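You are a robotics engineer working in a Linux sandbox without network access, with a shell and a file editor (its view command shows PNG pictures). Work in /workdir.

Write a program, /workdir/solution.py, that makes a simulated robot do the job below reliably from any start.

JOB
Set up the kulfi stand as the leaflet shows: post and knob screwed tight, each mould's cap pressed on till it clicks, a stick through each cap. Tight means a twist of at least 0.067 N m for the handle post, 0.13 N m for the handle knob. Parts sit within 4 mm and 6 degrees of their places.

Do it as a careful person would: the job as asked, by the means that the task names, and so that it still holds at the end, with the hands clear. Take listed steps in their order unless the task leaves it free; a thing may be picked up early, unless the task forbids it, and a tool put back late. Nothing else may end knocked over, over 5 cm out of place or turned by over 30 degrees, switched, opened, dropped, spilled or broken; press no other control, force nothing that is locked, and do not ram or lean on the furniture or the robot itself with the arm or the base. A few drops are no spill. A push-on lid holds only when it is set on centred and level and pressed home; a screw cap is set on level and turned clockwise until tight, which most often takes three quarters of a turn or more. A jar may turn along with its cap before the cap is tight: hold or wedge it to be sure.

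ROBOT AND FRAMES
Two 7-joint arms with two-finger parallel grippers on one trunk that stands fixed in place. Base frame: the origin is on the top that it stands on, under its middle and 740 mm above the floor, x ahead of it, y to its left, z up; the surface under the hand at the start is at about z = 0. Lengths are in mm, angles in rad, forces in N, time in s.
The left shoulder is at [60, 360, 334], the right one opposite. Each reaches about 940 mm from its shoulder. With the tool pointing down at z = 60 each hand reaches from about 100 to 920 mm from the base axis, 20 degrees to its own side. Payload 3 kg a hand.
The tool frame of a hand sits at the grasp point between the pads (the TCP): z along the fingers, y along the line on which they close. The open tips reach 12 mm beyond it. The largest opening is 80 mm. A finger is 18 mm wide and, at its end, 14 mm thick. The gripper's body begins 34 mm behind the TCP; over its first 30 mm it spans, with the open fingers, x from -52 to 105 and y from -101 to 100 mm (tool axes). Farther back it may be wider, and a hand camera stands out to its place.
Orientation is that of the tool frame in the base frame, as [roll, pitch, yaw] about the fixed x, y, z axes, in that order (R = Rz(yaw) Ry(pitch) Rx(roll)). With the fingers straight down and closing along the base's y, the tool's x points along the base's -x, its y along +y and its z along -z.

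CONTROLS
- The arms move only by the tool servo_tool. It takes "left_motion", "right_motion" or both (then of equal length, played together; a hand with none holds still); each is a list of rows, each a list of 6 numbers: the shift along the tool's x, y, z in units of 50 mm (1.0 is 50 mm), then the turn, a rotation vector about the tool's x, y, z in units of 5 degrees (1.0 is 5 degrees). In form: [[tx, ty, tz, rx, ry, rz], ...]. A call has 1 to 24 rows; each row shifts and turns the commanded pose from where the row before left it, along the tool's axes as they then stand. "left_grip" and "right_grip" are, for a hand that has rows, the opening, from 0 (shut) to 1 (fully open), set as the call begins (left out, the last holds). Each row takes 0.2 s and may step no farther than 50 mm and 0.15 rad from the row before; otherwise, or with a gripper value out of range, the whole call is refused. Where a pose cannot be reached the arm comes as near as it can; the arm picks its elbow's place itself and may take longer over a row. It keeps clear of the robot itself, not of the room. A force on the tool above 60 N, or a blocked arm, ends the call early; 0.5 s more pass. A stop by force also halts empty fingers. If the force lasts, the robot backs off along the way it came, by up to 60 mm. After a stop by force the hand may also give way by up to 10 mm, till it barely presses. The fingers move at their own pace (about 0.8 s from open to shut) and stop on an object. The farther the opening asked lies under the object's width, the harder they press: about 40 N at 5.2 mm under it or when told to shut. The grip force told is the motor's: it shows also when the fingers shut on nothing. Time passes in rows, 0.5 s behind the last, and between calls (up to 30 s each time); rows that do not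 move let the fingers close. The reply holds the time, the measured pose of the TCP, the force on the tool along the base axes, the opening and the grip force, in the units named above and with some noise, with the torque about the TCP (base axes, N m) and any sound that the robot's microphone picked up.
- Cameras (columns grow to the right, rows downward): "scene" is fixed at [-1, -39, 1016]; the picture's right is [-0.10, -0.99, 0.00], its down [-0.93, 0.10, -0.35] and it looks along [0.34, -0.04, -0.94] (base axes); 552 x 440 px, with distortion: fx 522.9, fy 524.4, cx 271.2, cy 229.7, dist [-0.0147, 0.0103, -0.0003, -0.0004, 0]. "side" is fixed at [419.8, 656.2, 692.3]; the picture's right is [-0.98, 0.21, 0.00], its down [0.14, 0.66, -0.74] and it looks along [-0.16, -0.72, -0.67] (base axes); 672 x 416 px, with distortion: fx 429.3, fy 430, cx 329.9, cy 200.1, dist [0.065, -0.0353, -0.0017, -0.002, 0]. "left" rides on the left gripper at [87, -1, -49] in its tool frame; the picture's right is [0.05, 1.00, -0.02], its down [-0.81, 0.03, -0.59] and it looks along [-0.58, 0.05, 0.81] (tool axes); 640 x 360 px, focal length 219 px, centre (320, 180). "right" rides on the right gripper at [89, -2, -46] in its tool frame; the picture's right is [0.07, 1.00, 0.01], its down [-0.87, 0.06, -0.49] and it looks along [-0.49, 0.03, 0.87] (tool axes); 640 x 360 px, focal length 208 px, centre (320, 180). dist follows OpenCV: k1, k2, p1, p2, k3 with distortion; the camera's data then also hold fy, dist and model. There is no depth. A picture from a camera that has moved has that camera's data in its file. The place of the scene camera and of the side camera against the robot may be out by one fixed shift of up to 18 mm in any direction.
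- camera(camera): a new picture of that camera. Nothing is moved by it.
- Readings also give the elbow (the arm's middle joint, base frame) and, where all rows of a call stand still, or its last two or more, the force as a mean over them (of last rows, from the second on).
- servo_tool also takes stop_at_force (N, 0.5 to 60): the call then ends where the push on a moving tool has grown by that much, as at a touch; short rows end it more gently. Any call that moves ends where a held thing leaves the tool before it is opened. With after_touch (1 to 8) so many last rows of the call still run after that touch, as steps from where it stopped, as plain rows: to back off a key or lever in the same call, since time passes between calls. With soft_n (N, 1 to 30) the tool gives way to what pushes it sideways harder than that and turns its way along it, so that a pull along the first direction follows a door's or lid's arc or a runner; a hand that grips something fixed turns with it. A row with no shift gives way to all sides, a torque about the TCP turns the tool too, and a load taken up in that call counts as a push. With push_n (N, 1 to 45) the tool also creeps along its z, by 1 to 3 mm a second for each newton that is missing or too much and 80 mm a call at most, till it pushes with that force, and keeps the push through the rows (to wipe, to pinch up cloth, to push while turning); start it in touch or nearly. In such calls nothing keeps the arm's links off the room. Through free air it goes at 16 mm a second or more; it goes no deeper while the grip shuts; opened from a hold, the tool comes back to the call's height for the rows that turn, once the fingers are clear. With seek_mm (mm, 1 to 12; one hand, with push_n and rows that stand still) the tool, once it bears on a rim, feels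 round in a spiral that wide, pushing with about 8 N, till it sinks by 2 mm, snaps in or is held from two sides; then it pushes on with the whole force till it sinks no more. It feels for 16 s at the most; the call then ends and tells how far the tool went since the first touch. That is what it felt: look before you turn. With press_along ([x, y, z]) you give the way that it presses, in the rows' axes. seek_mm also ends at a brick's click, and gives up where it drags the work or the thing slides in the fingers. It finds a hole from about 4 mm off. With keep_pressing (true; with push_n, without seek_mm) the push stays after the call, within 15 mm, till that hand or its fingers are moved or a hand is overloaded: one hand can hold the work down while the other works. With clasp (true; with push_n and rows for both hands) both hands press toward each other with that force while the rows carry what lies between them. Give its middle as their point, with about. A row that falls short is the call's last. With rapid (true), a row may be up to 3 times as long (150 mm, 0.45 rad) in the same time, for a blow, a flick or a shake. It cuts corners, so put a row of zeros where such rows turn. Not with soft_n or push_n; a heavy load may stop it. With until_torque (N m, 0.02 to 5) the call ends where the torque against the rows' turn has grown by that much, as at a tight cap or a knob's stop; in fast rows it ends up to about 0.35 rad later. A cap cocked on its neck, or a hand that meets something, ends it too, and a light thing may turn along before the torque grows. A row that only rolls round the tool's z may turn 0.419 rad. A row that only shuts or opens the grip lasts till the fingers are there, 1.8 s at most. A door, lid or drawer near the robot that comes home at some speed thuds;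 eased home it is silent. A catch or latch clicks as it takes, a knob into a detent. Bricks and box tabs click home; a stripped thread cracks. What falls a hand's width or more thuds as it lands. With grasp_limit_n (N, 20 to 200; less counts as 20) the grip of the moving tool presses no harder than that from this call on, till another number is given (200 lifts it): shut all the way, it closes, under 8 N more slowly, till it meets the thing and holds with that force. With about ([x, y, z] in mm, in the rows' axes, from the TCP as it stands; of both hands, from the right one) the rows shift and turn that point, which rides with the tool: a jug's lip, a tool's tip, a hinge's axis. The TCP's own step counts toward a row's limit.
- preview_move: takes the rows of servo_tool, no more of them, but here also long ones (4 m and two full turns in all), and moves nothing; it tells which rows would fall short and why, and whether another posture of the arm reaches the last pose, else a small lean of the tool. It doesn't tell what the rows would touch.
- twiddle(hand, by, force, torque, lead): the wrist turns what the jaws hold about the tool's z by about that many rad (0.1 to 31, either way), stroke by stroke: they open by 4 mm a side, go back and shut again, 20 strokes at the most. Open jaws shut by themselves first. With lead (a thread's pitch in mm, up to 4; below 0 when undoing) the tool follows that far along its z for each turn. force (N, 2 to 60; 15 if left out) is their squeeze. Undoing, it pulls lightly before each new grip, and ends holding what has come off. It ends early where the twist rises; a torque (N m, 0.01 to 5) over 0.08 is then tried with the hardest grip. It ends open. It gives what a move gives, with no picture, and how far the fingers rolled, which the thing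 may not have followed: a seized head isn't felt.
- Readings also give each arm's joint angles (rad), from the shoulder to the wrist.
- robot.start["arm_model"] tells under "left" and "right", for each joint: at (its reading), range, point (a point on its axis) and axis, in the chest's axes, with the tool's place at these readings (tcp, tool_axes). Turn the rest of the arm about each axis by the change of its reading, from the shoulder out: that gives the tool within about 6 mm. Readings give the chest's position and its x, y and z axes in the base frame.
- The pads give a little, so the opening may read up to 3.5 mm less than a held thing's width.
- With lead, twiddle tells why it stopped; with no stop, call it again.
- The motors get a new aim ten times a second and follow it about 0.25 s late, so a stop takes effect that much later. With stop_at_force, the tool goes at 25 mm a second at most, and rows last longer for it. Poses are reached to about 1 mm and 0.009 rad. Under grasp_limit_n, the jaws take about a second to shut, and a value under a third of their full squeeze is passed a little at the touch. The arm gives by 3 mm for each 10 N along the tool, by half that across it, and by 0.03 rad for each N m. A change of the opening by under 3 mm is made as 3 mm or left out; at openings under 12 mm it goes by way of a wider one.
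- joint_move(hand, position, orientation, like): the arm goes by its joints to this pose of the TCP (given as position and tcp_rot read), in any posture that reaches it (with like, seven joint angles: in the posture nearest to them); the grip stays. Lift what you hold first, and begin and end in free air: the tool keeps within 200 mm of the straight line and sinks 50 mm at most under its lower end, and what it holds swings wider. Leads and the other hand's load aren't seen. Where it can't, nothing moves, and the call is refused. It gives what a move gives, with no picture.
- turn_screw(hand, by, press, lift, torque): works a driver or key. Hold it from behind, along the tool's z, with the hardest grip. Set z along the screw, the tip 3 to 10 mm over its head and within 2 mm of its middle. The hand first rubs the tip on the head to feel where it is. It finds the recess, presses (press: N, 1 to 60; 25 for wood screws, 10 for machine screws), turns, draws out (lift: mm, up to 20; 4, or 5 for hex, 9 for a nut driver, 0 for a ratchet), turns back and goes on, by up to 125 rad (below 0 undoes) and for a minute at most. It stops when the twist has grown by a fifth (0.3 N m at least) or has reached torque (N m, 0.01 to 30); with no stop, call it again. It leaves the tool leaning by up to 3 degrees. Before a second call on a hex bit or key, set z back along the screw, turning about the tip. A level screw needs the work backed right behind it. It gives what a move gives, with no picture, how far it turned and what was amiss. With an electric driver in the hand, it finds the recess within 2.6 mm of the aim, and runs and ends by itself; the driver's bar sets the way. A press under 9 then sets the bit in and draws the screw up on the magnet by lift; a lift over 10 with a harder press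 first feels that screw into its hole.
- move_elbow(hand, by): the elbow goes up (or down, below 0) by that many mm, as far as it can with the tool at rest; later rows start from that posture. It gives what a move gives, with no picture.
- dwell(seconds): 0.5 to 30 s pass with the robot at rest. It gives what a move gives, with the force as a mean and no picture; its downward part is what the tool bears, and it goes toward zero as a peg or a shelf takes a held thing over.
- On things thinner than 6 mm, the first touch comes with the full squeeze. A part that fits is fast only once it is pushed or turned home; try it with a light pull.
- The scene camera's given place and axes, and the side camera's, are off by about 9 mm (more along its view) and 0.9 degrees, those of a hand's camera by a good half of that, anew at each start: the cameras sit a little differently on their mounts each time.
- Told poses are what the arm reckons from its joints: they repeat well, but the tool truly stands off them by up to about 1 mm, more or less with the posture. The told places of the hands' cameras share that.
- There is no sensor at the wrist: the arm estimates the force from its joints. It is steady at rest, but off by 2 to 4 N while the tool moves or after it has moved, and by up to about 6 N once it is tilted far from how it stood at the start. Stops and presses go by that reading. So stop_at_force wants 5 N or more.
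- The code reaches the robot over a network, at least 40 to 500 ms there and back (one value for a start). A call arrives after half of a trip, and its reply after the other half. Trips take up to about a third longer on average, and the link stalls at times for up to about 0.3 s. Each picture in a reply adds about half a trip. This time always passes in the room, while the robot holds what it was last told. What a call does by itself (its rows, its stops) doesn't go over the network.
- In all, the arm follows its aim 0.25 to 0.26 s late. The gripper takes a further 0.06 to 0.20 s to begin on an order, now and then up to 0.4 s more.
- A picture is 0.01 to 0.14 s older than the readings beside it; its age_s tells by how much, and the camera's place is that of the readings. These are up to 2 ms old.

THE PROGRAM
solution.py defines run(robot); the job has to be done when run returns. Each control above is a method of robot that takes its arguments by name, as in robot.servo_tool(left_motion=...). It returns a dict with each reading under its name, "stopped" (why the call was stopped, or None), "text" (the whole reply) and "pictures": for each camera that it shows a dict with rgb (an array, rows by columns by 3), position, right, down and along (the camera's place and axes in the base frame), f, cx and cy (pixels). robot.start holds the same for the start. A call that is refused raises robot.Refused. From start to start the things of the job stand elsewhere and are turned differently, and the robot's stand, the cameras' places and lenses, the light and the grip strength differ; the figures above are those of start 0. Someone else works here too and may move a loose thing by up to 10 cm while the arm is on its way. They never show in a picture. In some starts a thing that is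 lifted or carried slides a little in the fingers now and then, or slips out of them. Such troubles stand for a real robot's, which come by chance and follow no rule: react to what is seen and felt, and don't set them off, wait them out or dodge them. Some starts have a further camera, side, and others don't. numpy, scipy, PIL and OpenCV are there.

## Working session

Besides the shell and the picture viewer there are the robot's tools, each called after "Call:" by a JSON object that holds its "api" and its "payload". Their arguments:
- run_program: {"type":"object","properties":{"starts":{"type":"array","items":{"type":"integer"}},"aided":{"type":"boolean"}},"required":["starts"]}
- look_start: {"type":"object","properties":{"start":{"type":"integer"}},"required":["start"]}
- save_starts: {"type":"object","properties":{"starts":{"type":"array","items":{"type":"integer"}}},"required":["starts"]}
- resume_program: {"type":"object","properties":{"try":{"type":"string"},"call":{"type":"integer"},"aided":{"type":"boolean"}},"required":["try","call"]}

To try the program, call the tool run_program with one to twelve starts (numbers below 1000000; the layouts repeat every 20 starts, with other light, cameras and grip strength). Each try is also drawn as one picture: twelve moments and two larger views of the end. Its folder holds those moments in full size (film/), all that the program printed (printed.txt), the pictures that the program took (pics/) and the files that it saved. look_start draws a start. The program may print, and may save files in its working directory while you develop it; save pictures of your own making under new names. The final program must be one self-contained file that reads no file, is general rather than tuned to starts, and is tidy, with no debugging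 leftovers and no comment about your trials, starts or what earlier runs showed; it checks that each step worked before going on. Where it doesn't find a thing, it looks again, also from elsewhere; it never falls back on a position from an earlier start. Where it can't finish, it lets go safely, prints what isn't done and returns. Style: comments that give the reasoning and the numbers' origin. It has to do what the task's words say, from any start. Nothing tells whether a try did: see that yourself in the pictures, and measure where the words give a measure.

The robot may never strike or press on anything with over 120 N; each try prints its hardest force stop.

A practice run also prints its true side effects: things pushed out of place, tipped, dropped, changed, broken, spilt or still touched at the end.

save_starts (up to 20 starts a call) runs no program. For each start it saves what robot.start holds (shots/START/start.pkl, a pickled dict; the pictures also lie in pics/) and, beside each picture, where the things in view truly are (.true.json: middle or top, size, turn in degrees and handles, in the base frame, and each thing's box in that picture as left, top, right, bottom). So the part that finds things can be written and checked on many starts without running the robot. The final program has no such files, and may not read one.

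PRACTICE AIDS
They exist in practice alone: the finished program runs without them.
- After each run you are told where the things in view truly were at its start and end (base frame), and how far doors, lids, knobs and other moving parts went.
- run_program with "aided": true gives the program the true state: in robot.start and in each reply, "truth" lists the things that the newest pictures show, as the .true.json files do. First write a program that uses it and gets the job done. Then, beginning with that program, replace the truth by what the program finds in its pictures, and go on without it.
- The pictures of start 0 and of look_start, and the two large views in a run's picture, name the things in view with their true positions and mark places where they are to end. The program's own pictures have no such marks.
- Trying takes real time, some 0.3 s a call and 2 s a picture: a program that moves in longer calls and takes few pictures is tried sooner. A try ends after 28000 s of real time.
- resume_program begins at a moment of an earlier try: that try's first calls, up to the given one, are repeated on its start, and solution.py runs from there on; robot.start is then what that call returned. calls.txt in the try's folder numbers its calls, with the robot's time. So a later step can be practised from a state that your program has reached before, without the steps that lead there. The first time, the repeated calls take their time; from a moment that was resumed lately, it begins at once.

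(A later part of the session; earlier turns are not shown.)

```bash
cd /workdir/dev && wc -l p*.py && cat p1_motion.py
```

```text
  500 p1_motion.py
  280 p2_vision.py
  776 p3_job.py
 1556 total
"""Sets up the kulfi stand: post, knob, six moulds, six caps, six sticks.

Lengths are in mm, angles in rad. A hand's pose is [x, y, z, yaw, lean]: the jaws always close
along a level line, and the wrist leans by `lean` toward the heading `yaw`, away from its camera.
Every part is round and upright, so it may be set down with any yaw, but with the lean it was
taken with.
"""
from collections import namedtuple

import cv2
import numpy as np
from scipy.optimize import least_squares
from scipy.spatial.distance import cdist
from scipy.spatial.transform import Rotation

UP = np.array([0.0, 0.0, 1.0])
CHANCE = np.random.default_rng(0)
TOUCH = 7             # N; the force reading wanders by up to 4 N on the move
WRIST = slice(9, 11)  # the wrist's two among the balls that cover an arm


class Trouble(Exception):
    """A step did not go as planned; it may be tried again."""


class NoWay(Trouble):
    """A move was ruled out before it began."""


def unit(angle):
    """Level unit vector(s) with this heading."""
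    angle = np.asarray(angle, float)
    return np.stack([np.cos(angle), np.sin(angle), np.zeros_like(angle)], -1)


def heading(vector):
    return np.arctan2(vector[..., 1], vector[..., 0])


def span(vector):
    """Length of a vector's level part."""
    return np.hypot(vector[..., 0], vector[..., 1])


def wrap(angle, period=2 * np.pi):
    return (angle + period / 2) % period - period / 2


def tool_axes(pose):
    """The tool's x, y and z axes as columns, for one pose or many."""
    ahead, lean = unit(pose[..., 3]), pose[..., 4:5]
    x = np.sin(lean) * UP - np.cos(lean) * ahead
    z = -np.cos(lean) * UP - np.sin(lean) * ahead
    return np.stack([x, np.cross(z, x), z], -1)


def shifted(pose, shift=0.0, up=0.0, turn=0.0):
    pose = np.array(pose, float)
    pose[..., :3] += shift + up * UP
    pose[..., 3] += turn
    return pose


def cheapest_first(options):
    return sorted(options, key=lambda option: option[0])


def line(start, end, step=40.0, turn=0.13):
    """Poses from start (left out) to end; a row may go 50 mm and 0.15 rad at most."""
    way = end - start
    rows = int(max(np.linalg.norm(way[:3]) / step, np.linalg.norm(way[3:]) / turn)) + 1
    return start + way * np.arange(1, rows + 1)[:, None] / rows


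def corner_gap(side, above):
    """Distance from a thing, given how far beside it and how far over its top; below 0 inside it."""
    return np.where(np.minimum(side, above) > 0, np.hypot(side, above), np.maximum(side, above))


def gap_to_columns(points, columns):
    """Distance of points (..., 3) from the nearest upright cylinder [x, y, radius, top]."""
    columns = np.asarray(columns, float)
    return corner_gap(span(points[..., None, :2] - columns[:, :2]) - columns[:, 2],
                      points[..., None, 2] - columns[:, 3]).min(-1)


def hand_rods(opening):
    """The hand's underside as rods along its y: [x, z, inner |y|, outer |y|], 2.5 apart.
    The outlines were measured in pictures that one hand took of the other."""
    half = opening / 2
    outlines = [(half, half + 14, [(-9, -6), (-9, 12), (9, 12), (9, -6)]),                   # fingertips
                (half, half + 19, [(-10, -20), (-10, -6), (10, -6), (10, -20)]),
                (half, half + 28, [(-11, -34), (-11, -20), (11, -20), (11, -34)]),
                (0, 103, [(-31, -110), (-19, -34), (19, -34), (31, -110)]),                  # body
                (0, 95, [(-35, -150), (-35, -110), (35, -110), (35, -150)]),                 # wrist
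                (0, 28, [(-44, -150), (-44, -110), (44, -110), (44, -150)]),
                (0, 18, [(-54, -84), (-54, -45), (-22, -45)]),                               # box on its back
                (0, 7, [(27, -90), (78, -68)]),                                              # camera's bracket
                (0, 16, [(71, -65), (98, -48), (112, -71), (88, -88)])]                      # camera
    return np.array([[*point, inner, outer] for inner, outer, corners in outlines for a, b in zip(corners, corners[1:])
                     for point in np.linspace(a, b, int(span(np.subtract(a, b)) / 2.5) + 2)])


def clearance(poses, opening, columns):
    """The least gap between the hand and the columns, for each pose."""
    (x, z, inner, outer), columns = hand_rods(opening).T[:, :, None], np.array(columns, float)
    gaps = []
    for pose in poses:
        near = columns[span(columns - pose[:4]) - columns[:, 2] < 170]
        offset, (cos, sin, _) = near[:, :2] - pose[:2], unit(pose[4])
        ahead, aside = offset @ unit(pose[3])[:2], np.abs(offset @ unit(pose[3] + np.pi / 2)[:2])
        side = np.hypot(ahead + x * cos + z * sin, aside - np.clip(aside, inner, outer)) - near[:, 2]
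        gaps.append(corner_gap(side, pose[2] + x * sin - z * cos - near[:, 3]).min(initial=99))
    return np.array(gaps)


class Room:
    """Where the arms' links may not go. The robot keeps clear of itself, but not of the room.

    The kit lies in the corner of a counter. Measured from the stand, along the counter's edges,
    the back wall is 380 ahead, and the side wall 625 to the right with a window in it. The
    leaflet leans toward the back wall at 50 degrees, from 200 ahead, left of the stand.
    """
    # The camera mast at the robot's middle, as [x, y, radius, top]: its foot, its plate, and the
    # low end of its pole, which leans back by 1 in 4.
    MAST = [[0, 0, 51, 60], *([x, 0, 33, 115] for x in range(-90, 51, 20)), [-8, 0, 24, 150], [-22, 0, 24, 220]]
    # Boxes as (lowest corner, highest corner) in [ahead, left, up].
    BOXES = np.array([[[380, -3e3, -3e3], [3e3, 3e3, 3e3]],      # back wall
                      [[85, -3e3, 770], [3e3, 3e3, 3e3]],        # shelf on it
                      [[240, -3e3, 675], [3e3, 3e3, 3e3]],       # room for the shelf's brackets
                      [[-3e3, -3e3, -3e3], [3e3, -625, 3e3]],    # side wall
                      [[-3e3, -3e3, 410], [-270, -595, 3e3]],    # window frame
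                      [[-3e3, -3e3, 410], [-255, -555, 500]]])   # window sill

    def __init__(self):
        self.origin, self.axes = np.zeros(3), np.eye(3)

    def anchor(self, origin, yaw):
        self.origin, self.axes = origin.copy(), np.stack([unit(yaw), unit(yaw + np.pi / 2), UP], 1)

    def place(self, ahead, left):
        return self.origin + self.axes @ [ahead, left, 0]

    def gap(self, points):
        to_pole = np.hypot(points[..., 0] + (points[..., 2] - 100) / 4, points[..., 1]) - 25
        gap = np.minimum(gap_to_columns(points, self.MAST), to_pole)
        local = (points - self.origin) @ self.axes
        outside = np.maximum(self.BOXES[:, 0] - local[..., None, :], local[..., None, :] - self.BOXES[:, 1])
        to_box = np.linalg.norm(np.maximum(outside, 0), axis=-1) + np.minimum(outside.max(-1), 0)
        to_leaflet = np.maximum((local - [200, 0, 0]) @ [-0.77, 0, 0.64], -50 - local[..., 1])
        return np.min([gap, to_box.min(-1), to_leaflet], 0)


class Arm:
    """One arm: its readings, a model of its joints, and moves that are checked before they run."""

    def __init__(self, robot, name, room):
        self.robot, self.name, self.room = robot, name, room
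        self.side = 1 if name == "left" else -1
        model, chest = robot.start["arm_model"][name], np.array(robot.start["chest position"])
        self.at, self.limits = np.array(model["at"]), np.array(model["range"])
        self.joint_axes = np.array(model["axis"])
        self.joint_points = np.array(model["point"] + [model["tcp"]]) + chest
        self.model_tool = np.array(model["tool_axes"]).T
        self.base = self.joint_points[0] * [1, 1, 0]
        self.forearm_sense = np.sign(self.joint_axes[4] @ (self.joint_points[5] - self.joint_points[3]))
        self.mount, self.held, self.cornered, self.heard = np.zeros(6), None, False, ""
        self.read(robot.start)
        self.source = self.pose

    def read(self, reply):
        def get(key):
            return np.array(reply[f"{self.name}_{key}"], float)
        self.joints, self.opening = get("joint angles"), float(get("opening"))
        self.position = get("position")
        self.axes = Rotation.from_euler("xyz", get("tcp_rot")).as_matrix()
        self.push = reply.get(f"{self.name}_mean force", get("ft_force"))[2]
        self.twist, self.squeeze = get("torque")[2], float(get("finger_force"))
        self.heard += str(reply.get("heard", ""))
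        yaw, lean = heading(self.axes[:, 1]) - np.pi / 2, np.arctan2(self.axes[2, 0], -self.axes[2, 2])
        self.pose = self.on_lap(np.array([*self.position, yaw, lean]), self.joints)
        self.aim, self.aim_axes = self.pose, self.axes

    def on_lap(self, pose, joints):
        """The hand turns by more than a full circle; its joints tell on which lap the yaw is."""
        off = pose[..., 3] - self.bearing(pose) - self.side * (joints[..., 4] + joints[..., 6])
        return shifted(pose, turn=wrap(off) - off)

    def bearing(self, point):
        return heading(point[..., :3] - self.base)

    # ---- the model -------------------------------------------------------------------------

    def forward(self, joints):
        """Joint axes, joint points with the TCP last, and tool axes, for rows of joint angles."""
        turn = np.tile(np.eye(3), (len(joints), 1, 1))
        axes, points = [], [np.tile(self.joint_points[0], (len(joints), 1))]
        for axis, link, angle in zip(self.joint_axes, np.diff(self.joint_points, axis=0), (joints - self.at).T):
            axes.append(turn @ axis)
            turn = turn @ Rotation.from_rotvec(angle[:, None] * axis).as_matrix()
            points.append(points[-1] + turn @ link)
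        return np.stack(axes, 1), np.stack(points, 1), turn @ self.model_tool

    def solve(self, joints, poses, free=1.0):
        """Least joint motion that reaches the poses, which is how the robot itself moves."""
        goal = tool_axes(poses)
        for _ in range(14):
            axes, points, tool = self.forward(joints)
            error = np.c_[(poses[:, :3] - points[:, 7]) / 1000,
                          Rotation.from_matrix(goal @ tool.swapaxes(1, 2)).as_rotvec()]
            reached = np.abs(error).max(1) < 1e-3
            if reached.all():
                break
            slope = np.concatenate([np.cross(axes, points[:, 7:] - points[:, :7]) / 1000, axes], 2) * free
            step = (slope @ np.linalg.solve(slope.swapaxes(1, 2) @ slope + 1e-4 * np.eye(6), error[..., None]))[..., 0]
            joints = joints + step / np.maximum(1, np.abs(step).max(1, keepdims=True) / 0.4)
        return joints, reached

    def seed(self, poses, roll):
        bearing, seed = self.bearing(poses), np.tile([0, 0, 0, 2.2, 0, 0.9, 0], (len(poses), 1))
        seed[:, 0], seed[:, 4], seed[:, 6] = -self.side * bearing, roll, self.side * (poses[:, 3] - bearing) - roll
        return seed

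    def upright(self, poses):
        """Joint angles with the elbow straight up (third joint at zero), and about how many mm the
        hand could stray before they would no longer do; below 0 they don't."""
        joints, reached = self.solve(self.seed(poses, 0), poses, (np.arange(7) != 2)[:, None])
        # A joint at its end makes the robot throw the elbow about, and so does a forearm that rolls
        # far under a nearly stretched wrist. The last joint also has to make up for the elbow's creep.
        roll = 1 + 2 * np.clip(joints[:, 5] - 0.6, 0, 0.3) - np.abs(joints[:, 4])
        slack = np.min([300 * self.to_limit(joints, [0.085] * 6 + [0.25]), self.room_gap(joints) - 15, 60 * roll], 0)
        return joints, np.where(reached, slack, -500)

    def rolled(self, poses, roll):
        """The same with the forearm rolled by that angle. The hand sits 88 beside the forearm's
        axis, so it can then come down much nearer to the arm's base."""
        joints = self.seed(poses, roll) + [0, 0.4, 0, 0.5, 0, -0.9, 0]
        for _ in range(2):
            joints, reached = self.solve(joints, poses, (np.arange(7) != 4)[:, None])
        joints[:, 6] = self.limits[6].mean() + wrap(joints[:, 6] - self.limits[6].mean())
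        return joints, np.where(reached, self.slack(joints), -500)

    def slack(self, joints):
        middles, radii = self.balls(joints)
        to_shoulder = gap_to_columns(middles[:, WRIST], [[*self.base[:2], 72, 420]]) - radii[WRIST]
        return np.min([300 * self.to_limit(joints, 0.085), self.room_gap(joints) - 8, to_shoulder.min(1) - 15], 0)

    def balls(self, joints):
        """Middles and radii of balls that cover upper arm, elbow, forearm, wrist, hand and camera."""
        axes, points, tool = self.forward(joints)
        balls = [(points[:, 1] + share * (points[:, 2] - points[:, 1]), 58) for share in (0.35, 0.6, 0.85)]
        balls += [(points[:, joint] + out * axes[:, joint], 56) for joint in (3, 5) for out in (-58, 58)]
        balls += [(points[:, 5] - back * axes[:, 4] * self.forearm_sense, 60) for back in (340, 230)]
        balls += [(points[:, 7] + tool @ middle, radius) for *middle, radius in
                  ([0, 0, -240, 50], [0, 0, -135, 45], [0, 72, -65, 35], [0, -72, -65, 35], [90, 0, -68, 25])]
        return np.stack([middle for middle, _ in balls], 1), np.array([radius for _, radius in balls])

    def room_gap(self, joints):
        middles, radii = self.balls(joints)
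        other_shoulder = [[self.base[0], -self.base[1], 110, 450]]
        return (np.minimum(self.room.gap(middles), gap_to_columns(middles, other_shoulder)) - radii).min(1)

    def to_limit(self, joints, margins=0.015):
        return (np.minimum(joints - self.limits[:, 0], self.limits[:, 1] - joints) - margins).min(1)

    def eased(self, poses):
        """The poses, each moved from or toward the arm's base as far as joints and room require."""
        offsets = np.arange(-140, 260, 10)
        tries = shifted(np.repeat(poses[:, None], len(offsets), 1), unit(self.bearing(poses))[:, None] * offsets[:, None])
        slack = self.upright(tries.reshape(-1, 5))[1].reshape(tries.shape[:2])
        # Higher up, the hand also has to stay off its own shoulder.
        slack = np.minimum(slack, span(tries[..., :3] - self.base) - np.minimum(60 + tries[..., 2], 220))
        return tries[np.arange(len(poses)), np.argmin(np.abs(offsets) - 5 * np.minimum(slack, 0), 1)]

    def hover(self, pose, lift):
        """A pose over this one; near the arm's base it also has to draw back the way the wrist leans."""
        poses = shifted(np.tile(pose, (4, 1)), np.arange(4)[:, None] * 0.4 * lift * unit(pose[3]), up=lift)
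        return poses[np.argmax(self.upright(poses)[1] > -3)]

    def can_follow(self, poses):
        joints = self.joints[None]
        room_margin, most_roll = min(0.0, self.room_gap(joints)[0] - 3), max(1.75, abs(self.joints[4]) + 0.6)
        for pose in poses:
            joints, reached = self.solve(joints, pose[None])
            if not reached[0] or self.to_limit(joints)[0] < 0 or self.room_gap(joints)[0] < room_margin \
                    or abs(joints[0, 4]) > most_roll:
                return False
        return True

    def lift(self, joints, pose, columns, opening):
        """The pose and joint angles as far straight above as this posture allows, 120 at most."""
        for _ in range(12):
            higher, reached = self.solve(joints[None], shifted(pose, up=10)[None])
            before, after = np.minimum(self.slack(np.r_[[joints], higher]), clearance([pose, shifted(pose, up=10)], opening, columns))
            if not reached[0] or after < min(before - 0.5, 3) or np.abs(higher - joints).max() > 0.12:
                break
            pose, joints = shifted(pose, up=10), higher[0]
        return pose, joints

    def way_out(self, joints, columns, height):
        """A way in joint angles from any posture to an upright one in the open ahead, and its last
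        pose; or None. It is found by growing a tree of short, clear steps toward random aims."""
        poses = np.array([[*(self.base + reach * unit(bearing) + (height + 20) * UP), bearing + turn, lean]
                          for reach in (330, 450) for bearing in self.side * np.array([-0.9, -0.45, 0])
                          for turn in np.arange(-3, 3.1, 0.75) for lean in (0, 0.5)])
        goals, slack = self.upright(poses)
        poses, goals = poses[slack > 5], goals[slack > 5]
        hand = np.array([[x, side * y, z] for x, z, inner, outer in hand_rods(62)[::7] for side in (-1, 1)
                         for y in np.linspace(inner, outer, int(outer - inner) // 20 + 2)])
        if self.held:
            hand = np.r_[hand, (self.held.at(circle(self.held.kind.width / 2, 0, 8)[0]) - self.position) @ self.axes]
        origin = self.forward(joints[None])[1][0, 7]

        def margins(postures):
            """The hand has to keep 8 from things, and to gain height as it goes."""
            _, points, tool = self.forward(postures)
            corners = points[:, 7:] + hand @ tool.swapaxes(1, 2)
            return np.stack([gap_to_columns(corners, columns).min(1) - 8, self.slack(postures),
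                             corners[..., 2].min(1) - 40 - np.minimum(0.4 * span(points[:, 7] - origin), 110)], 1)

        least = np.minimum(margins(joints[None]) - 2, 0)

        def clear(starts, ends):
            ways = np.linspace(starts, ends, int(np.abs(ends - starts).max() / 0.05) + 2)[1:]
            return (margins(ways.reshape(-1, 7)) > least).reshape(len(ways), -1, 3).all((0, 2))

        tree, parents = joints[None], [0]
        for _ in range(70):
            aims = goals[CHANCE.integers(len(goals), size=32)]
            aims[8:] += (joints - aims[8:]) * CHANCE.random((24, 1)) + CHANCE.normal(0, 0.6, (24, 7))
            near = cdist(aims, tree).argmin(1)
            steps = aims - tree[near]
            steps /= np.maximum(np.linalg.norm(steps, axis=1) / CHANCE.uniform(0.05, 0.4, 32), 1)[:, None]
            good = clear(tree[near], tree[near] + steps)
            tree, parents = np.r_[tree, (tree[near] + steps)[good]], parents + list(near[good])
            distances = cdist(tree, goals)
            node, goal = np.unravel_index(distances.argmin(), distances.shape)
            if clear(tree[node], goals[goal]):
                way = [goals[goal]]
                while node:
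                    if not clear(way[0], tree[parents[node]]):
                        way.insert(0, tree[node])
                    node = parents[node]
                return np.array([joints, *way]), poses[goal]
        return None

    # ---- moves -----------------------------------------------------------------------------

    def rows(self, poses):
        rows, position, axes = [], self.aim[:3], self.aim_axes
        for pose in poses:
            turn = Rotation.from_matrix(axes.T @ tool_axes(pose)).as_rotvec()
            rows.append(np.r_[axes.T @ (pose[:3] - position) / 50, np.degrees(turn) / 5].round(6).tolist())
            position, axes = pose[:3], tool_axes(pose)
        return rows

    def robot_can_follow(self, poses):
        """The robot's own word on the way, which includes its distance from itself."""
        poses = poses[np.unique(np.linspace(0, len(poses) - 1, 24).round().astype(int))]
        try:
            reply = self.robot.preview_move(**{f"{self.name}_motion": self.rows(poses)})
        except self.robot.Refused:
            return False
        return not any("fall short" in key for key in reply)

    def play(self, poses, opening=None, pressing=False, **options):
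        """Runs the poses; True if a stop that was asked for ended them.

        Rows count from the robot's aim. In free air that is the measured pose; while the hand
        is `pressing`, the aim lies beyond it, and the arm's give makes the force.
        """
        if not self.can_follow(poses):
            raise NoWay(f"the {self.name} arm has no safe way there")
        if opening is not None:
            options[f"{self.name}_grip"] = float(np.clip(opening / 80, 0, 1))
        for first in range(0, len(poses), 24):
            chunk = poses[first:first + 24]
            reply = self.robot.servo_tool(**{f"{self.name}_motion": self.rows(chunk)}, **options)
            self.read(reply)
            if any("out of reach" in key for key in reply):
                raise Trouble(f"the {self.name} arm fell short")
            if reply["stopped"]:
                if "stop_at_force" in options or "until_torque" in options:
                    return True
                raise Trouble(reply["stopped"])
            if pressing:
                self.aim, self.aim_axes = chunk[-1], tool_axes(chunk[-1])
        return False

    def move(self, pose, step=40.0, turn=0.13, rest=0, **options):
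        return self.play(np.array([*line(self.aim, pose, step, turn)] + [pose] * rest), **options)

    def settle(self, pose, **options):
        """Moves there, then takes out what the joints' friction has left of the way."""
        self.move(pose, rest=1, **options)
        for _ in range(2):
            if span(self.pose - pose) > 0.4 or np.abs(self.axes - tool_axes(pose)).max() > 0.006:
                self.move(pose, rest=1)

    def grip(self, opening, **options):
        self.play(self.aim[None], opening, **options)

    def feel(self, poses):
        """Goes down through the poses; True if it bears on something first. Friction shifts the
        force reading where a joint turns back, so a stop only counts if the hand gets no farther."""
        height = np.inf
        while len(poses) and self.play(poses, stop_at_force=TOUCH):
            if self.pose[2] > height - 1:
                return True
            height = self.pose[2]
            poses = poses[poses[:, 2] < height - 1]
        return False

    def relax(self):
        """Takes back any push, and reads the gripper anew."""
        self.move(self.pose, 4, rest=2)

    def joint_move(self, position, axes, joints):
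        turn = Rotation.from_matrix(axes).as_euler("xyz")
        try:
            self.read(reply := self.robot.joint_move(hand=self.name, position=position.tolist(),
                                                     orientation=turn.tolist(), like=joints.tolist()))
        except self.robot.Refused:
            return False
        if reply["stopped"]:
            raise Trouble(reply["stopped"])
        return np.abs(self.joints - joints).max() < 0.25

    def swing(self, way):
        """Follows a way in joint angles, in steps so short that the robot takes no detour."""
        steps = np.concatenate([np.linspace(a, b, int(np.abs(b - a).max() / 0.3) + 2)[1:] for a, b in zip(way, way[1:])])
        _, points, tool = self.forward(steps)
        self.cornered = True
        return all(self.joint_move(*step) for step in zip(points[:, 7], tool, steps))

    def straighten(self):
        """The elbow creeps sideways from move to move; this puts it back up, the hand at rest."""
        joints, slack = self.upright(self.pose[None])
        if np.abs(self.joints - joints).max() > 0.15 and slack[0] > -3 and not self.twisted():
            self.joint_move(self.position, self.axes, joints[0])

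    def twisted(self):
        """Whether forearm or elbow are far from where the upright posture has them."""
        joints, slack = self.upright(self.pose[None])
        return abs(self.joints[4] - joints[0, 4]) > 1 or abs(np.sin(self.joints[1]) * np.sin(self.joints[2])) > 0.65 \
            or slack[0] < -25 and np.abs(self.joints - joints).max() > 0.4

    def break_out(self, columns, height):
        """Brings a cornered or twisted arm back to where the plain routes work."""
        if self.cornered or self.twisted():
            self.move(self.lift(self.joints, self.pose, columns, self.opening)[0], 10)
            for _ in range(5):
                found = self.way_out(self.joints, columns, height)
                if found and self.swing(found[0]):
                    self.cornered = False
                    return

    def route(self, start, end, height):
        """Up to `height`, round the arm's base on an arc, and down to the end."""
        def polar(pose):
            return np.array([span(pose[:3] - self.base), self.bearing(pose), max(pose[2], height), *pose[3:]])
        a, b = polar(start), polar(end)
        length = np.linalg.norm((b - a)[:3] * [1, max(a[0], b[0], 350), 1])
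        arc = np.linspace(a, b, int(max(length / 38, np.linalg.norm((b - a)[3:]) / 0.125)) + 2)
        arc[:, :3] = self.base + arc[:, :1] * unit(arc[:, 1]) + arc[:, 2:3] * UP
        corners = [start, *self.eased(np.r_[line(start, arc[0]), arc[1:], line(arc[-1], end)][:-1]), end]
        return np.concatenate([line(p, q, 48, 0.14) for p, q in zip(corners, corners[1:])])

    def way_to(self, pose, height):
        """The route there; if the wrist can't turn on that, it first turns in the open, ahead of the robot."""
        way = self.route(self.pose, pose, height)
        if not self.can_follow(way):
            bearing = -0.6 * self.side
            via = np.array([*(self.base + 420 * unit(bearing) + height * UP), pose[3] - self.bearing(pose) + bearing, pose[4]])
            via = self.eased(via[None])[0]
            way = np.r_[self.route(self.pose, via, height), self.route(via, pose, height)]
        return way

    def rise(self, height):
        if self.pose[2] < height - 2:
            self.play(self.route(self.pose, self.eased(shifted(self.pose, up=height - self.pose[2])[None])[0], height))
        self.straighten()

    def travel(self, pose, height, opening=None):
        """The fingers open or shut only once the hand is above everything."""
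        if abs(self.joints[2]) > 0.2 or opening is not None and abs(opening - self.opening) > 2:
            self.rise(height)
        way = self.way_to(pose, height)
        if not self.can_follow(way) or not self.robot_can_follow(way):
            raise NoWay(f"the {self.name} arm can't get there")
        self.play(np.r_[way, [pose]], opening)

    def view(self):
        """A new picture from this hand, with the fingers blanked out."""
        view = View(self.robot.camera(camera=self.name)["pictures"][self.name], self.mount)
        for side in (-1, 1):
            finger = [[x, side * (self.opening / 2 + y), z] for x in (-12, 12)
                      for y, z in ((1, 14), (17, 14), (1, -36), (32, -36))]
            view.hide(self.position + finger @ self.axes.T)
        return view
```

```bash
cd /workdir/dev && cat p2_vision.py
```

```text
# ---- seeing --------------------------------------------------------------------------------

# The kit at its middle size; all parts share one scale, which is measured on the stand.
# A part is seen by the outline of a cylinder (`radius`, from `low` to `high` over its foot).
# `tint` weighs red, green and blue so that this outline's inside is the brighter side, against
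# the dark boards as well as the pale counter. `least` is the likeness that clutter stays under.
Kind = namedtuple("Kind", "name height width radius low high tint least")
STAND = Kind("stand", 56, 179, 89.5, 6.5, 6.5, None, 0.19)            # mirror-like: any edge counts
POST = Kind("post", 86, 16, 8, 75, 75, (-0.3, 0, 1), 0.45)            # the bright shoulder round its stud
KNOB = Kind("knob", 25, 31, 15.4, 12, 22, (-2, 0, 1.4), 0.42)         # the black head
MOULD = Kind("mould", 85, 42, 19.4, 85, 85, (-0.6, -0.3, -0.1), 0.4)  # the dark mouth in its bright rim
CAP = Kind("cap", 18, 48, 23.8, 0, 11.5, (-2, 2.2, 0), 0.42)          # the green skirt
STICK = Kind("stick", 130, 6, 3, 0, 130, (1.2, 1.8, -2.2), 0.36)      # pale wood
STICK_END = STICK._replace(low=92, tint=(2, 0, -1.8), least=0.25)     # what shows of it over a cap
SOCKETS = [Kind("socket", 22, 2 * radius + 10, radius, 22, 22, (-1, -0.5, 0), 0.6)
           for radius in (14.5, 8.5, 3.7)]                            # dark holes of the boards' empty holders
SEATS = 61.3 * unit(np.arange(6) * np.pi / 3)                         # the stand's six rings


class Part:
    """A thing of the kit. `place` holds the middle of its foot and a small turn (a rotation vector),
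    in the axes of its holder: the stand, a hand, or with none the robot's base."""

    def __init__(self, kind, foot, scale, holder=None):
        self.kind, self.scale, self.holder = kind, scale, holder
        self.place, self.rest_axes = np.array([*foot, 0, 0, 0], float), np.eye(3)
        self.likeness = 0.0

    @property
    def position(self):
        if self.holder is None:
            return self.place[:3].copy()
        return self.holder.position + self.holder.axes @ self.place[:3]

    @property
    def axes(self):
        own = Rotation.from_rotvec(self.place[3:]).as_matrix() @ self.rest_axes
        return own if self.holder is None else self.holder.axes @ own

    @property
    def width(self):
        return self.scale[0] * self.kind.width

    def at(self, local):
        return self.position + self.scale * local @ self.axes.T

    def held_by(self, holder):
        part = Part(self.kind, (self.position - holder.position) @ holder.axes, self.scale, holder)
        part.rest_axes = holder.axes.T @ self.axes
        return part

    def columns(self):
        """Upright cylinders that cover the part; the thin one is a stud, boss or stick."""
        wide = self.at(UP * (self.kind.high if self.kind is CAP else self.kind.height))
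        thin = self.at(UP * self.kind.height)
        return [[*wide[:2], self.width / 2, wide[2]], [*thin[:2], min(self.width / 2, 7), thin[2]]]


def circle(radius, height, count):
    outward = unit(np.arange(count) * 2 * np.pi / count)
    return radius * outward + height * UP, np.cross(UP, outward)


def outline(kind, eye, count):
    """Points and anticlockwise tangents of what is seen from `eye` (..., 3), in the part's axes."""
    if kind is STAND:
        # The base's rim, the hub, and for each seat its ring's two edges and its collar.
        circles = [circle(kind.radius, kind.high, 4 * count), circle(9, 55, count // 3)]
        circles += [(seat + points, tangents) for seat in SEATS for points, tangents in
                    (circle(radius, height, count // 3) for radius, height in ((21.1, 52.3), (17.9, 52.3), (15.9, 11.5)))]
        return [np.concatenate(column) for column in zip(*circles)]
    # The wall shows within this angle of the eye's side; there the outline is the lower circle.
    facing = np.arccos(kind.radius / np.maximum(span(eye), kind.radius))[..., None]
    angle = wrap((np.arange(count) + 0.5) * 2 * np.pi / count) + 0 * facing
    height = np.where(np.abs(angle) < facing, kind.low, kind.high)
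    upward = np.zeros(count)
    if kind in (STICK, STICK_END):
        # Most points go on its two sides, above the tube that it may stand in.
        ends = np.abs(np.sin((np.arange(count) + 0.5) * 2 * np.pi / count)) < 0.25
        upward = np.where(ends, 0, (-1) ** np.arange(count))
        angle = np.where(ends, angle, upward * facing)
        height = np.where(ends, height, kind.high - 0.72 * (kind.high - kind.low) * np.cumsum(~ends) / np.sum(~ends))
    outward = unit(heading(eye)[..., None] + angle)
    tangents = np.where(upward[:, None] == 0, np.cross(UP, outward), upward[:, None] * UP)
    return kind.radius * outward + height[..., None] * UP, tangents


class View:
    """A picture and its camera. `mount` corrects the camera's told place: a shift and a turn in
    its own axes, shared by all pictures of that camera."""

    def __init__(self, picture, mount):
        self.mount, self.told_position = mount, np.array(picture["position"], float)
        self.told_axes = np.array([picture[key] for key in ("right", "down", "along")], float).T
        self.focal, self.centre = picture["f"], np.array([picture["cx"], picture["cy"]]) - 0.5
        # The offset keeps the grain of dark places from counting as contrast.
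        self.colours = picture["rgb"].astype(np.float32) + 15

    @property
    def eye(self):
        return self.told_position + self.told_axes @ self.mount[:3]

    def pixels(self, points):
        local = (points - self.eye) @ (self.told_axes @ Rotation.from_rotvec(self.mount[3:]).as_matrix())
        return self.centre + self.focal * local[..., :2] / np.maximum(local[..., 2:], 1)

    def hide(self, corners):
        """Blanks out a convex thing that is in the way."""
        hull = cv2.convexHull(self.pixels(corners).clip(-5e3, 5e3).astype(np.int32))
        cv2.fillConvexPoly(self.colours, hull, (np.nan,) * 3)

    def colour(self, pixels):
        """Colours at these pixels; NaN where they are hidden or outside the picture."""
        flat = pixels.reshape(len(pixels), -1, 2).clip(-9, 5e3).astype(np.float32)
        colours = cv2.remap(self.colours, flat, None, cv2.INTER_LINEAR, borderValue=(np.nan,) * 3)
        return colours.reshape(*pixels.shape[:-1], 3)

    def edge(self, points, tangents):
        """The outline's pixels and its outward normals in the picture."""
        pixels = self.pixels(points)
        along = self.pixels(points + tangents) - pixels
        return pixels, along[..., ::-1] * [-1, 1] / (span(along)[..., None] + 1e-9)


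def contrast(kind, inside, outside):
    change = 2 * (inside - outside) / (inside + outside)
    return np.abs(change).sum(-1) if kind.tint is None else change @ np.float32(kind.tint)


def likeness(views, part, feet, slack=2.5, count=12):
    """How much each of many places looks like the part, from about 0 (nothing) to 1.

    Colours are compared `slack` mm to each side of the outline. A straight edge scores nothing,
    since its far side counts against it, and a printed picture doesn't keep its place when it is
    seen from elsewhere.
    """
    total, seen = np.zeros(len(feet)), np.zeros(len(feet))
    for view in views:
        middle = feet + part.scale * (part.kind.low + part.kind.high) / 2 * UP
        shown = np.flatnonzero((np.abs(view.pixels(middle) - view.centre) < view.centre + 20).all(1))
        for some in np.array_split(shown, len(shown) // 4000 + 1) if len(shown) else []:
            points, tangents = outline(part.kind, (view.eye - feet[some]) @ part.axes / part.scale, count)
            pixels, normals = view.edge(feet[some, None] + part.at(points) - part.position, tangents @ part.axes.T)
            reach = np.maximum(1, slack * view.focal / np.linalg.norm(view.eye - middle[some], axis=1))
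            step = normals * reach[:, None, None]
            votes = np.tanh(2.5 * contrast(part.kind, view.colour(pixels - step), view.colour(pixels + step)))
            if part.kind.tint is None:
                # Clutter changes along the outline as much as across it.
                step = step[..., ::-1] * [1, -1]
                votes -= np.tanh(2.5 * contrast(part.kind, view.colour(pixels - step), view.colour(pixels + step)))
            total[some] += np.nansum(votes, 1) / votes.shape[1]
            seen[some] += np.isfinite(votes).mean(1)
    return total / np.maximum(seen, 0.7 * min(len(views), 3))


Match = namedtuple("Match", "view part points normals offsets weights")


def match(view, part, reach):
    """Looks across the part's outline, `reach` pixels each way, for the edges of the picture."""
    points, tangents = outline(part.kind, (view.eye - part.position) @ part.axes / part.scale, 48)
    pixels, normals = view.edge(part.at(points), tangents @ part.axes.T)
    steps = np.arange(-reach - 1.5, reach + 1.6, 0.5)
    across = pixels[:, None] + steps[:, None] * normals[:, None]
    profile = np.mean([view.colour(across + side * normals[:, None, ::-1] * [1, -1]) for side in (-1, 0, 1)], 0)
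    # One mean for the whole profile, so that a blurred edge isn't drawn to its dark side.
    change = (profile[:, :-4] - profile[:, 4:]) / profile.mean(1, keepdims=True)
    strength = np.nan_to_num(contrast(part.kind, 1 + change / 2, 1 - change / 2))
    steps = steps[2:-2]
    peak = (strength * np.exp(-0.5 * (steps / reach) ** 2))[:, 1:-1]
    peak = 1 + np.argmax(peak * (strength[:, 1:-1] >= np.maximum(strength[:, :-2], strength[:, 2:])), 1)
    before, best, after = (strength[np.arange(len(peak)), peak + k] for k in (-1, 0, 1))
    good = (best > 0.1) & (best >= np.maximum(before, after))
    shift = steps[peak] + 0.25 * (after - before) / np.maximum(2 * best - before - after, 1e-6)
    offsets = (pixels * normals).sum(1) + shift
    return Match(view, part, points[good], normals[good], offsets[good], np.tanh(3 * best[good]))


def misfit(found):
    """Pixels by which the edges lie outside the outline."""
    return found.offsets - (found.view.pixels(found.part.at(found.points)) * found.normals).sum(1)


def adjust(matches, free, tolerance=0.5):
    """Fits arrays in place to the edges. `free` lists (array, what it was thought to be, spread)."""
    prior = np.concatenate([before for _, before, _ in free])
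    spread = np.concatenate([np.broadcast_to(each, len(array)) for array, _, each in free])
    loose = spread > 0

    def residuals(change):
        values = prior.copy()
        values[loose] += change * spread[loose]
        for array, _, _ in free:
            array[:], values = values[:len(array)], values[len(array):]
        errors = []
        for found in matches:
            error = misfit(found)
            if found.part.kind is not STAND and len(error):
                # Blur and glare swell an outline by up to half a pixel; that tells nothing of its distance.
                error = error - 0.5 * np.tanh(2 * error.mean()) * (1 - span(found.normals.mean(0))) ** 2
            errors.append(np.arcsinh(error / tolerance) * found.weights)
        # Neighbouring edge points err together, so each counts for less than a whole measurement.
        return np.concatenate([change, 0.5 * np.concatenate(errors)])

    start = (np.concatenate([array for array, _, _ in free]) - prior)[loose] / spread[loose]
    residuals(least_squares(residuals, start, method="lm", xtol=1e-4, ftol=1e-4).x)


def fit(views, parts, free, reaches=(5, 3, 2)):
    """Draws the parts' outlines onto the edges, by changing the (array, spread) pairs in `free`."""
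    free = [(array, array.copy(), spread) for array, spread in free]
    for reach in reaches:
        matches = [match(view, part, reach) for view in views for part in parts]
        adjust([found for found in matches if len(found.points) > 12] or matches, free)


def in_sight(views, part):
    """In how many of the pictures the part's outline would show; a half-hidden one counts half."""
    points = part.at(outline(part.kind, UP, 24)[0])
    return sum(np.isfinite(view.colour(view.pixels(points))).mean() for view in views)


def grid(middle, reach, step, heights=(0,)):
    steps = np.arange(-(reach // step), reach // step + 1) * step
    points = np.stack(np.meshgrid(steps, steps, heights), -1).reshape(-1, 3)
    return middle + points[span(points) <= reach]


def align(views, stand, marks, feet, yaws, slack=2.5):
    """Puts the stand where its marks look best, of all these places and turns. Over 1 is convincing."""
    scores = []
    for yaw in yaws:
        stand.place[5] = yaw
        scores.append(np.mean([likeness(views, mark, feet + mark.position - stand.position, slack) / mark.kind.least
                               for mark in marks], 0))
    yaw, foot = np.unravel_index(np.argmax(scores), np.shape(scores))
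    stand.place[:3], stand.place[5] = feet[foot], yaws[yaw]
    return np.max(scores)


def find_empty_stand(view, feet, yaws, scales, slack):
    stands = [Part(STAND, feet[0], np.array([scale], float)) for scale in scales]
    for stand in stands:
        stand.likeness = align([view], stand, [stand], feet, yaws, slack) * STAND.least
    return max(stands, key=lambda stand: stand.likeness)


def spot(views, kind, scale, feet):
    """Parts of this kind, at those of the places that look like one."""
    scores = likeness(views, Part(kind, feet[0], scale), feet)
    found = []
    while len(found) < 9 and scores.max() > 0.7 * kind.least:
        part = Part(kind, feet[scores.argmax()], scale)
        scores[span(feet - part.position) < max(14, 0.8 * kind.width)] = -1
        refine(views, part)
        found.append(part)
    return [part for part in found if part.likeness > kind.least]


def refine(views, part, spread=3.0):
    # Only a cap is flat enough to rest aslant, on the edge of a board.
    tilt = 0.08 if part.kind is CAP and part.holder is None else 0
    fit(views, [part], [(part.place, [spread] * 3 + [tilt, tilt, 0])], (4, 2))
    part.likeness = likeness(views, part, part.position[None], 1.5, 24)[0]


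def counter_heading(views):
    """The way that most level edges run (walls, leaflet, boards), within 45 degrees of straight ahead."""
    yaws, votes = np.radians(np.arange(-45, 45)), 0
    for view in views:
        grey = np.sqrt(np.nan_to_num(view.colours).mean(2))
        grey = cv2.normalize(grey, None, 0, 255, cv2.NORM_MINMAX, cv2.CV_8U)
        ends = cv2.createLineSegmentDetector().detect(grey)[0].reshape(-1, 2, 2)
        rays = np.dstack([(ends - view.centre) / view.focal, np.ones((len(ends), 2))]) @ view.told_axes.T
        level = rays / -rays[..., 2:]
        off = wrap(heading(level[:, 1] - level[:, 0]) - yaws[:, None], np.pi / 2)
        votes += np.exp(-(off / 0.04) ** 2) @ span(ends[:, 1] - ends[:, 0]) ** 1.5
    return yaws[np.argmax(votes)]
```

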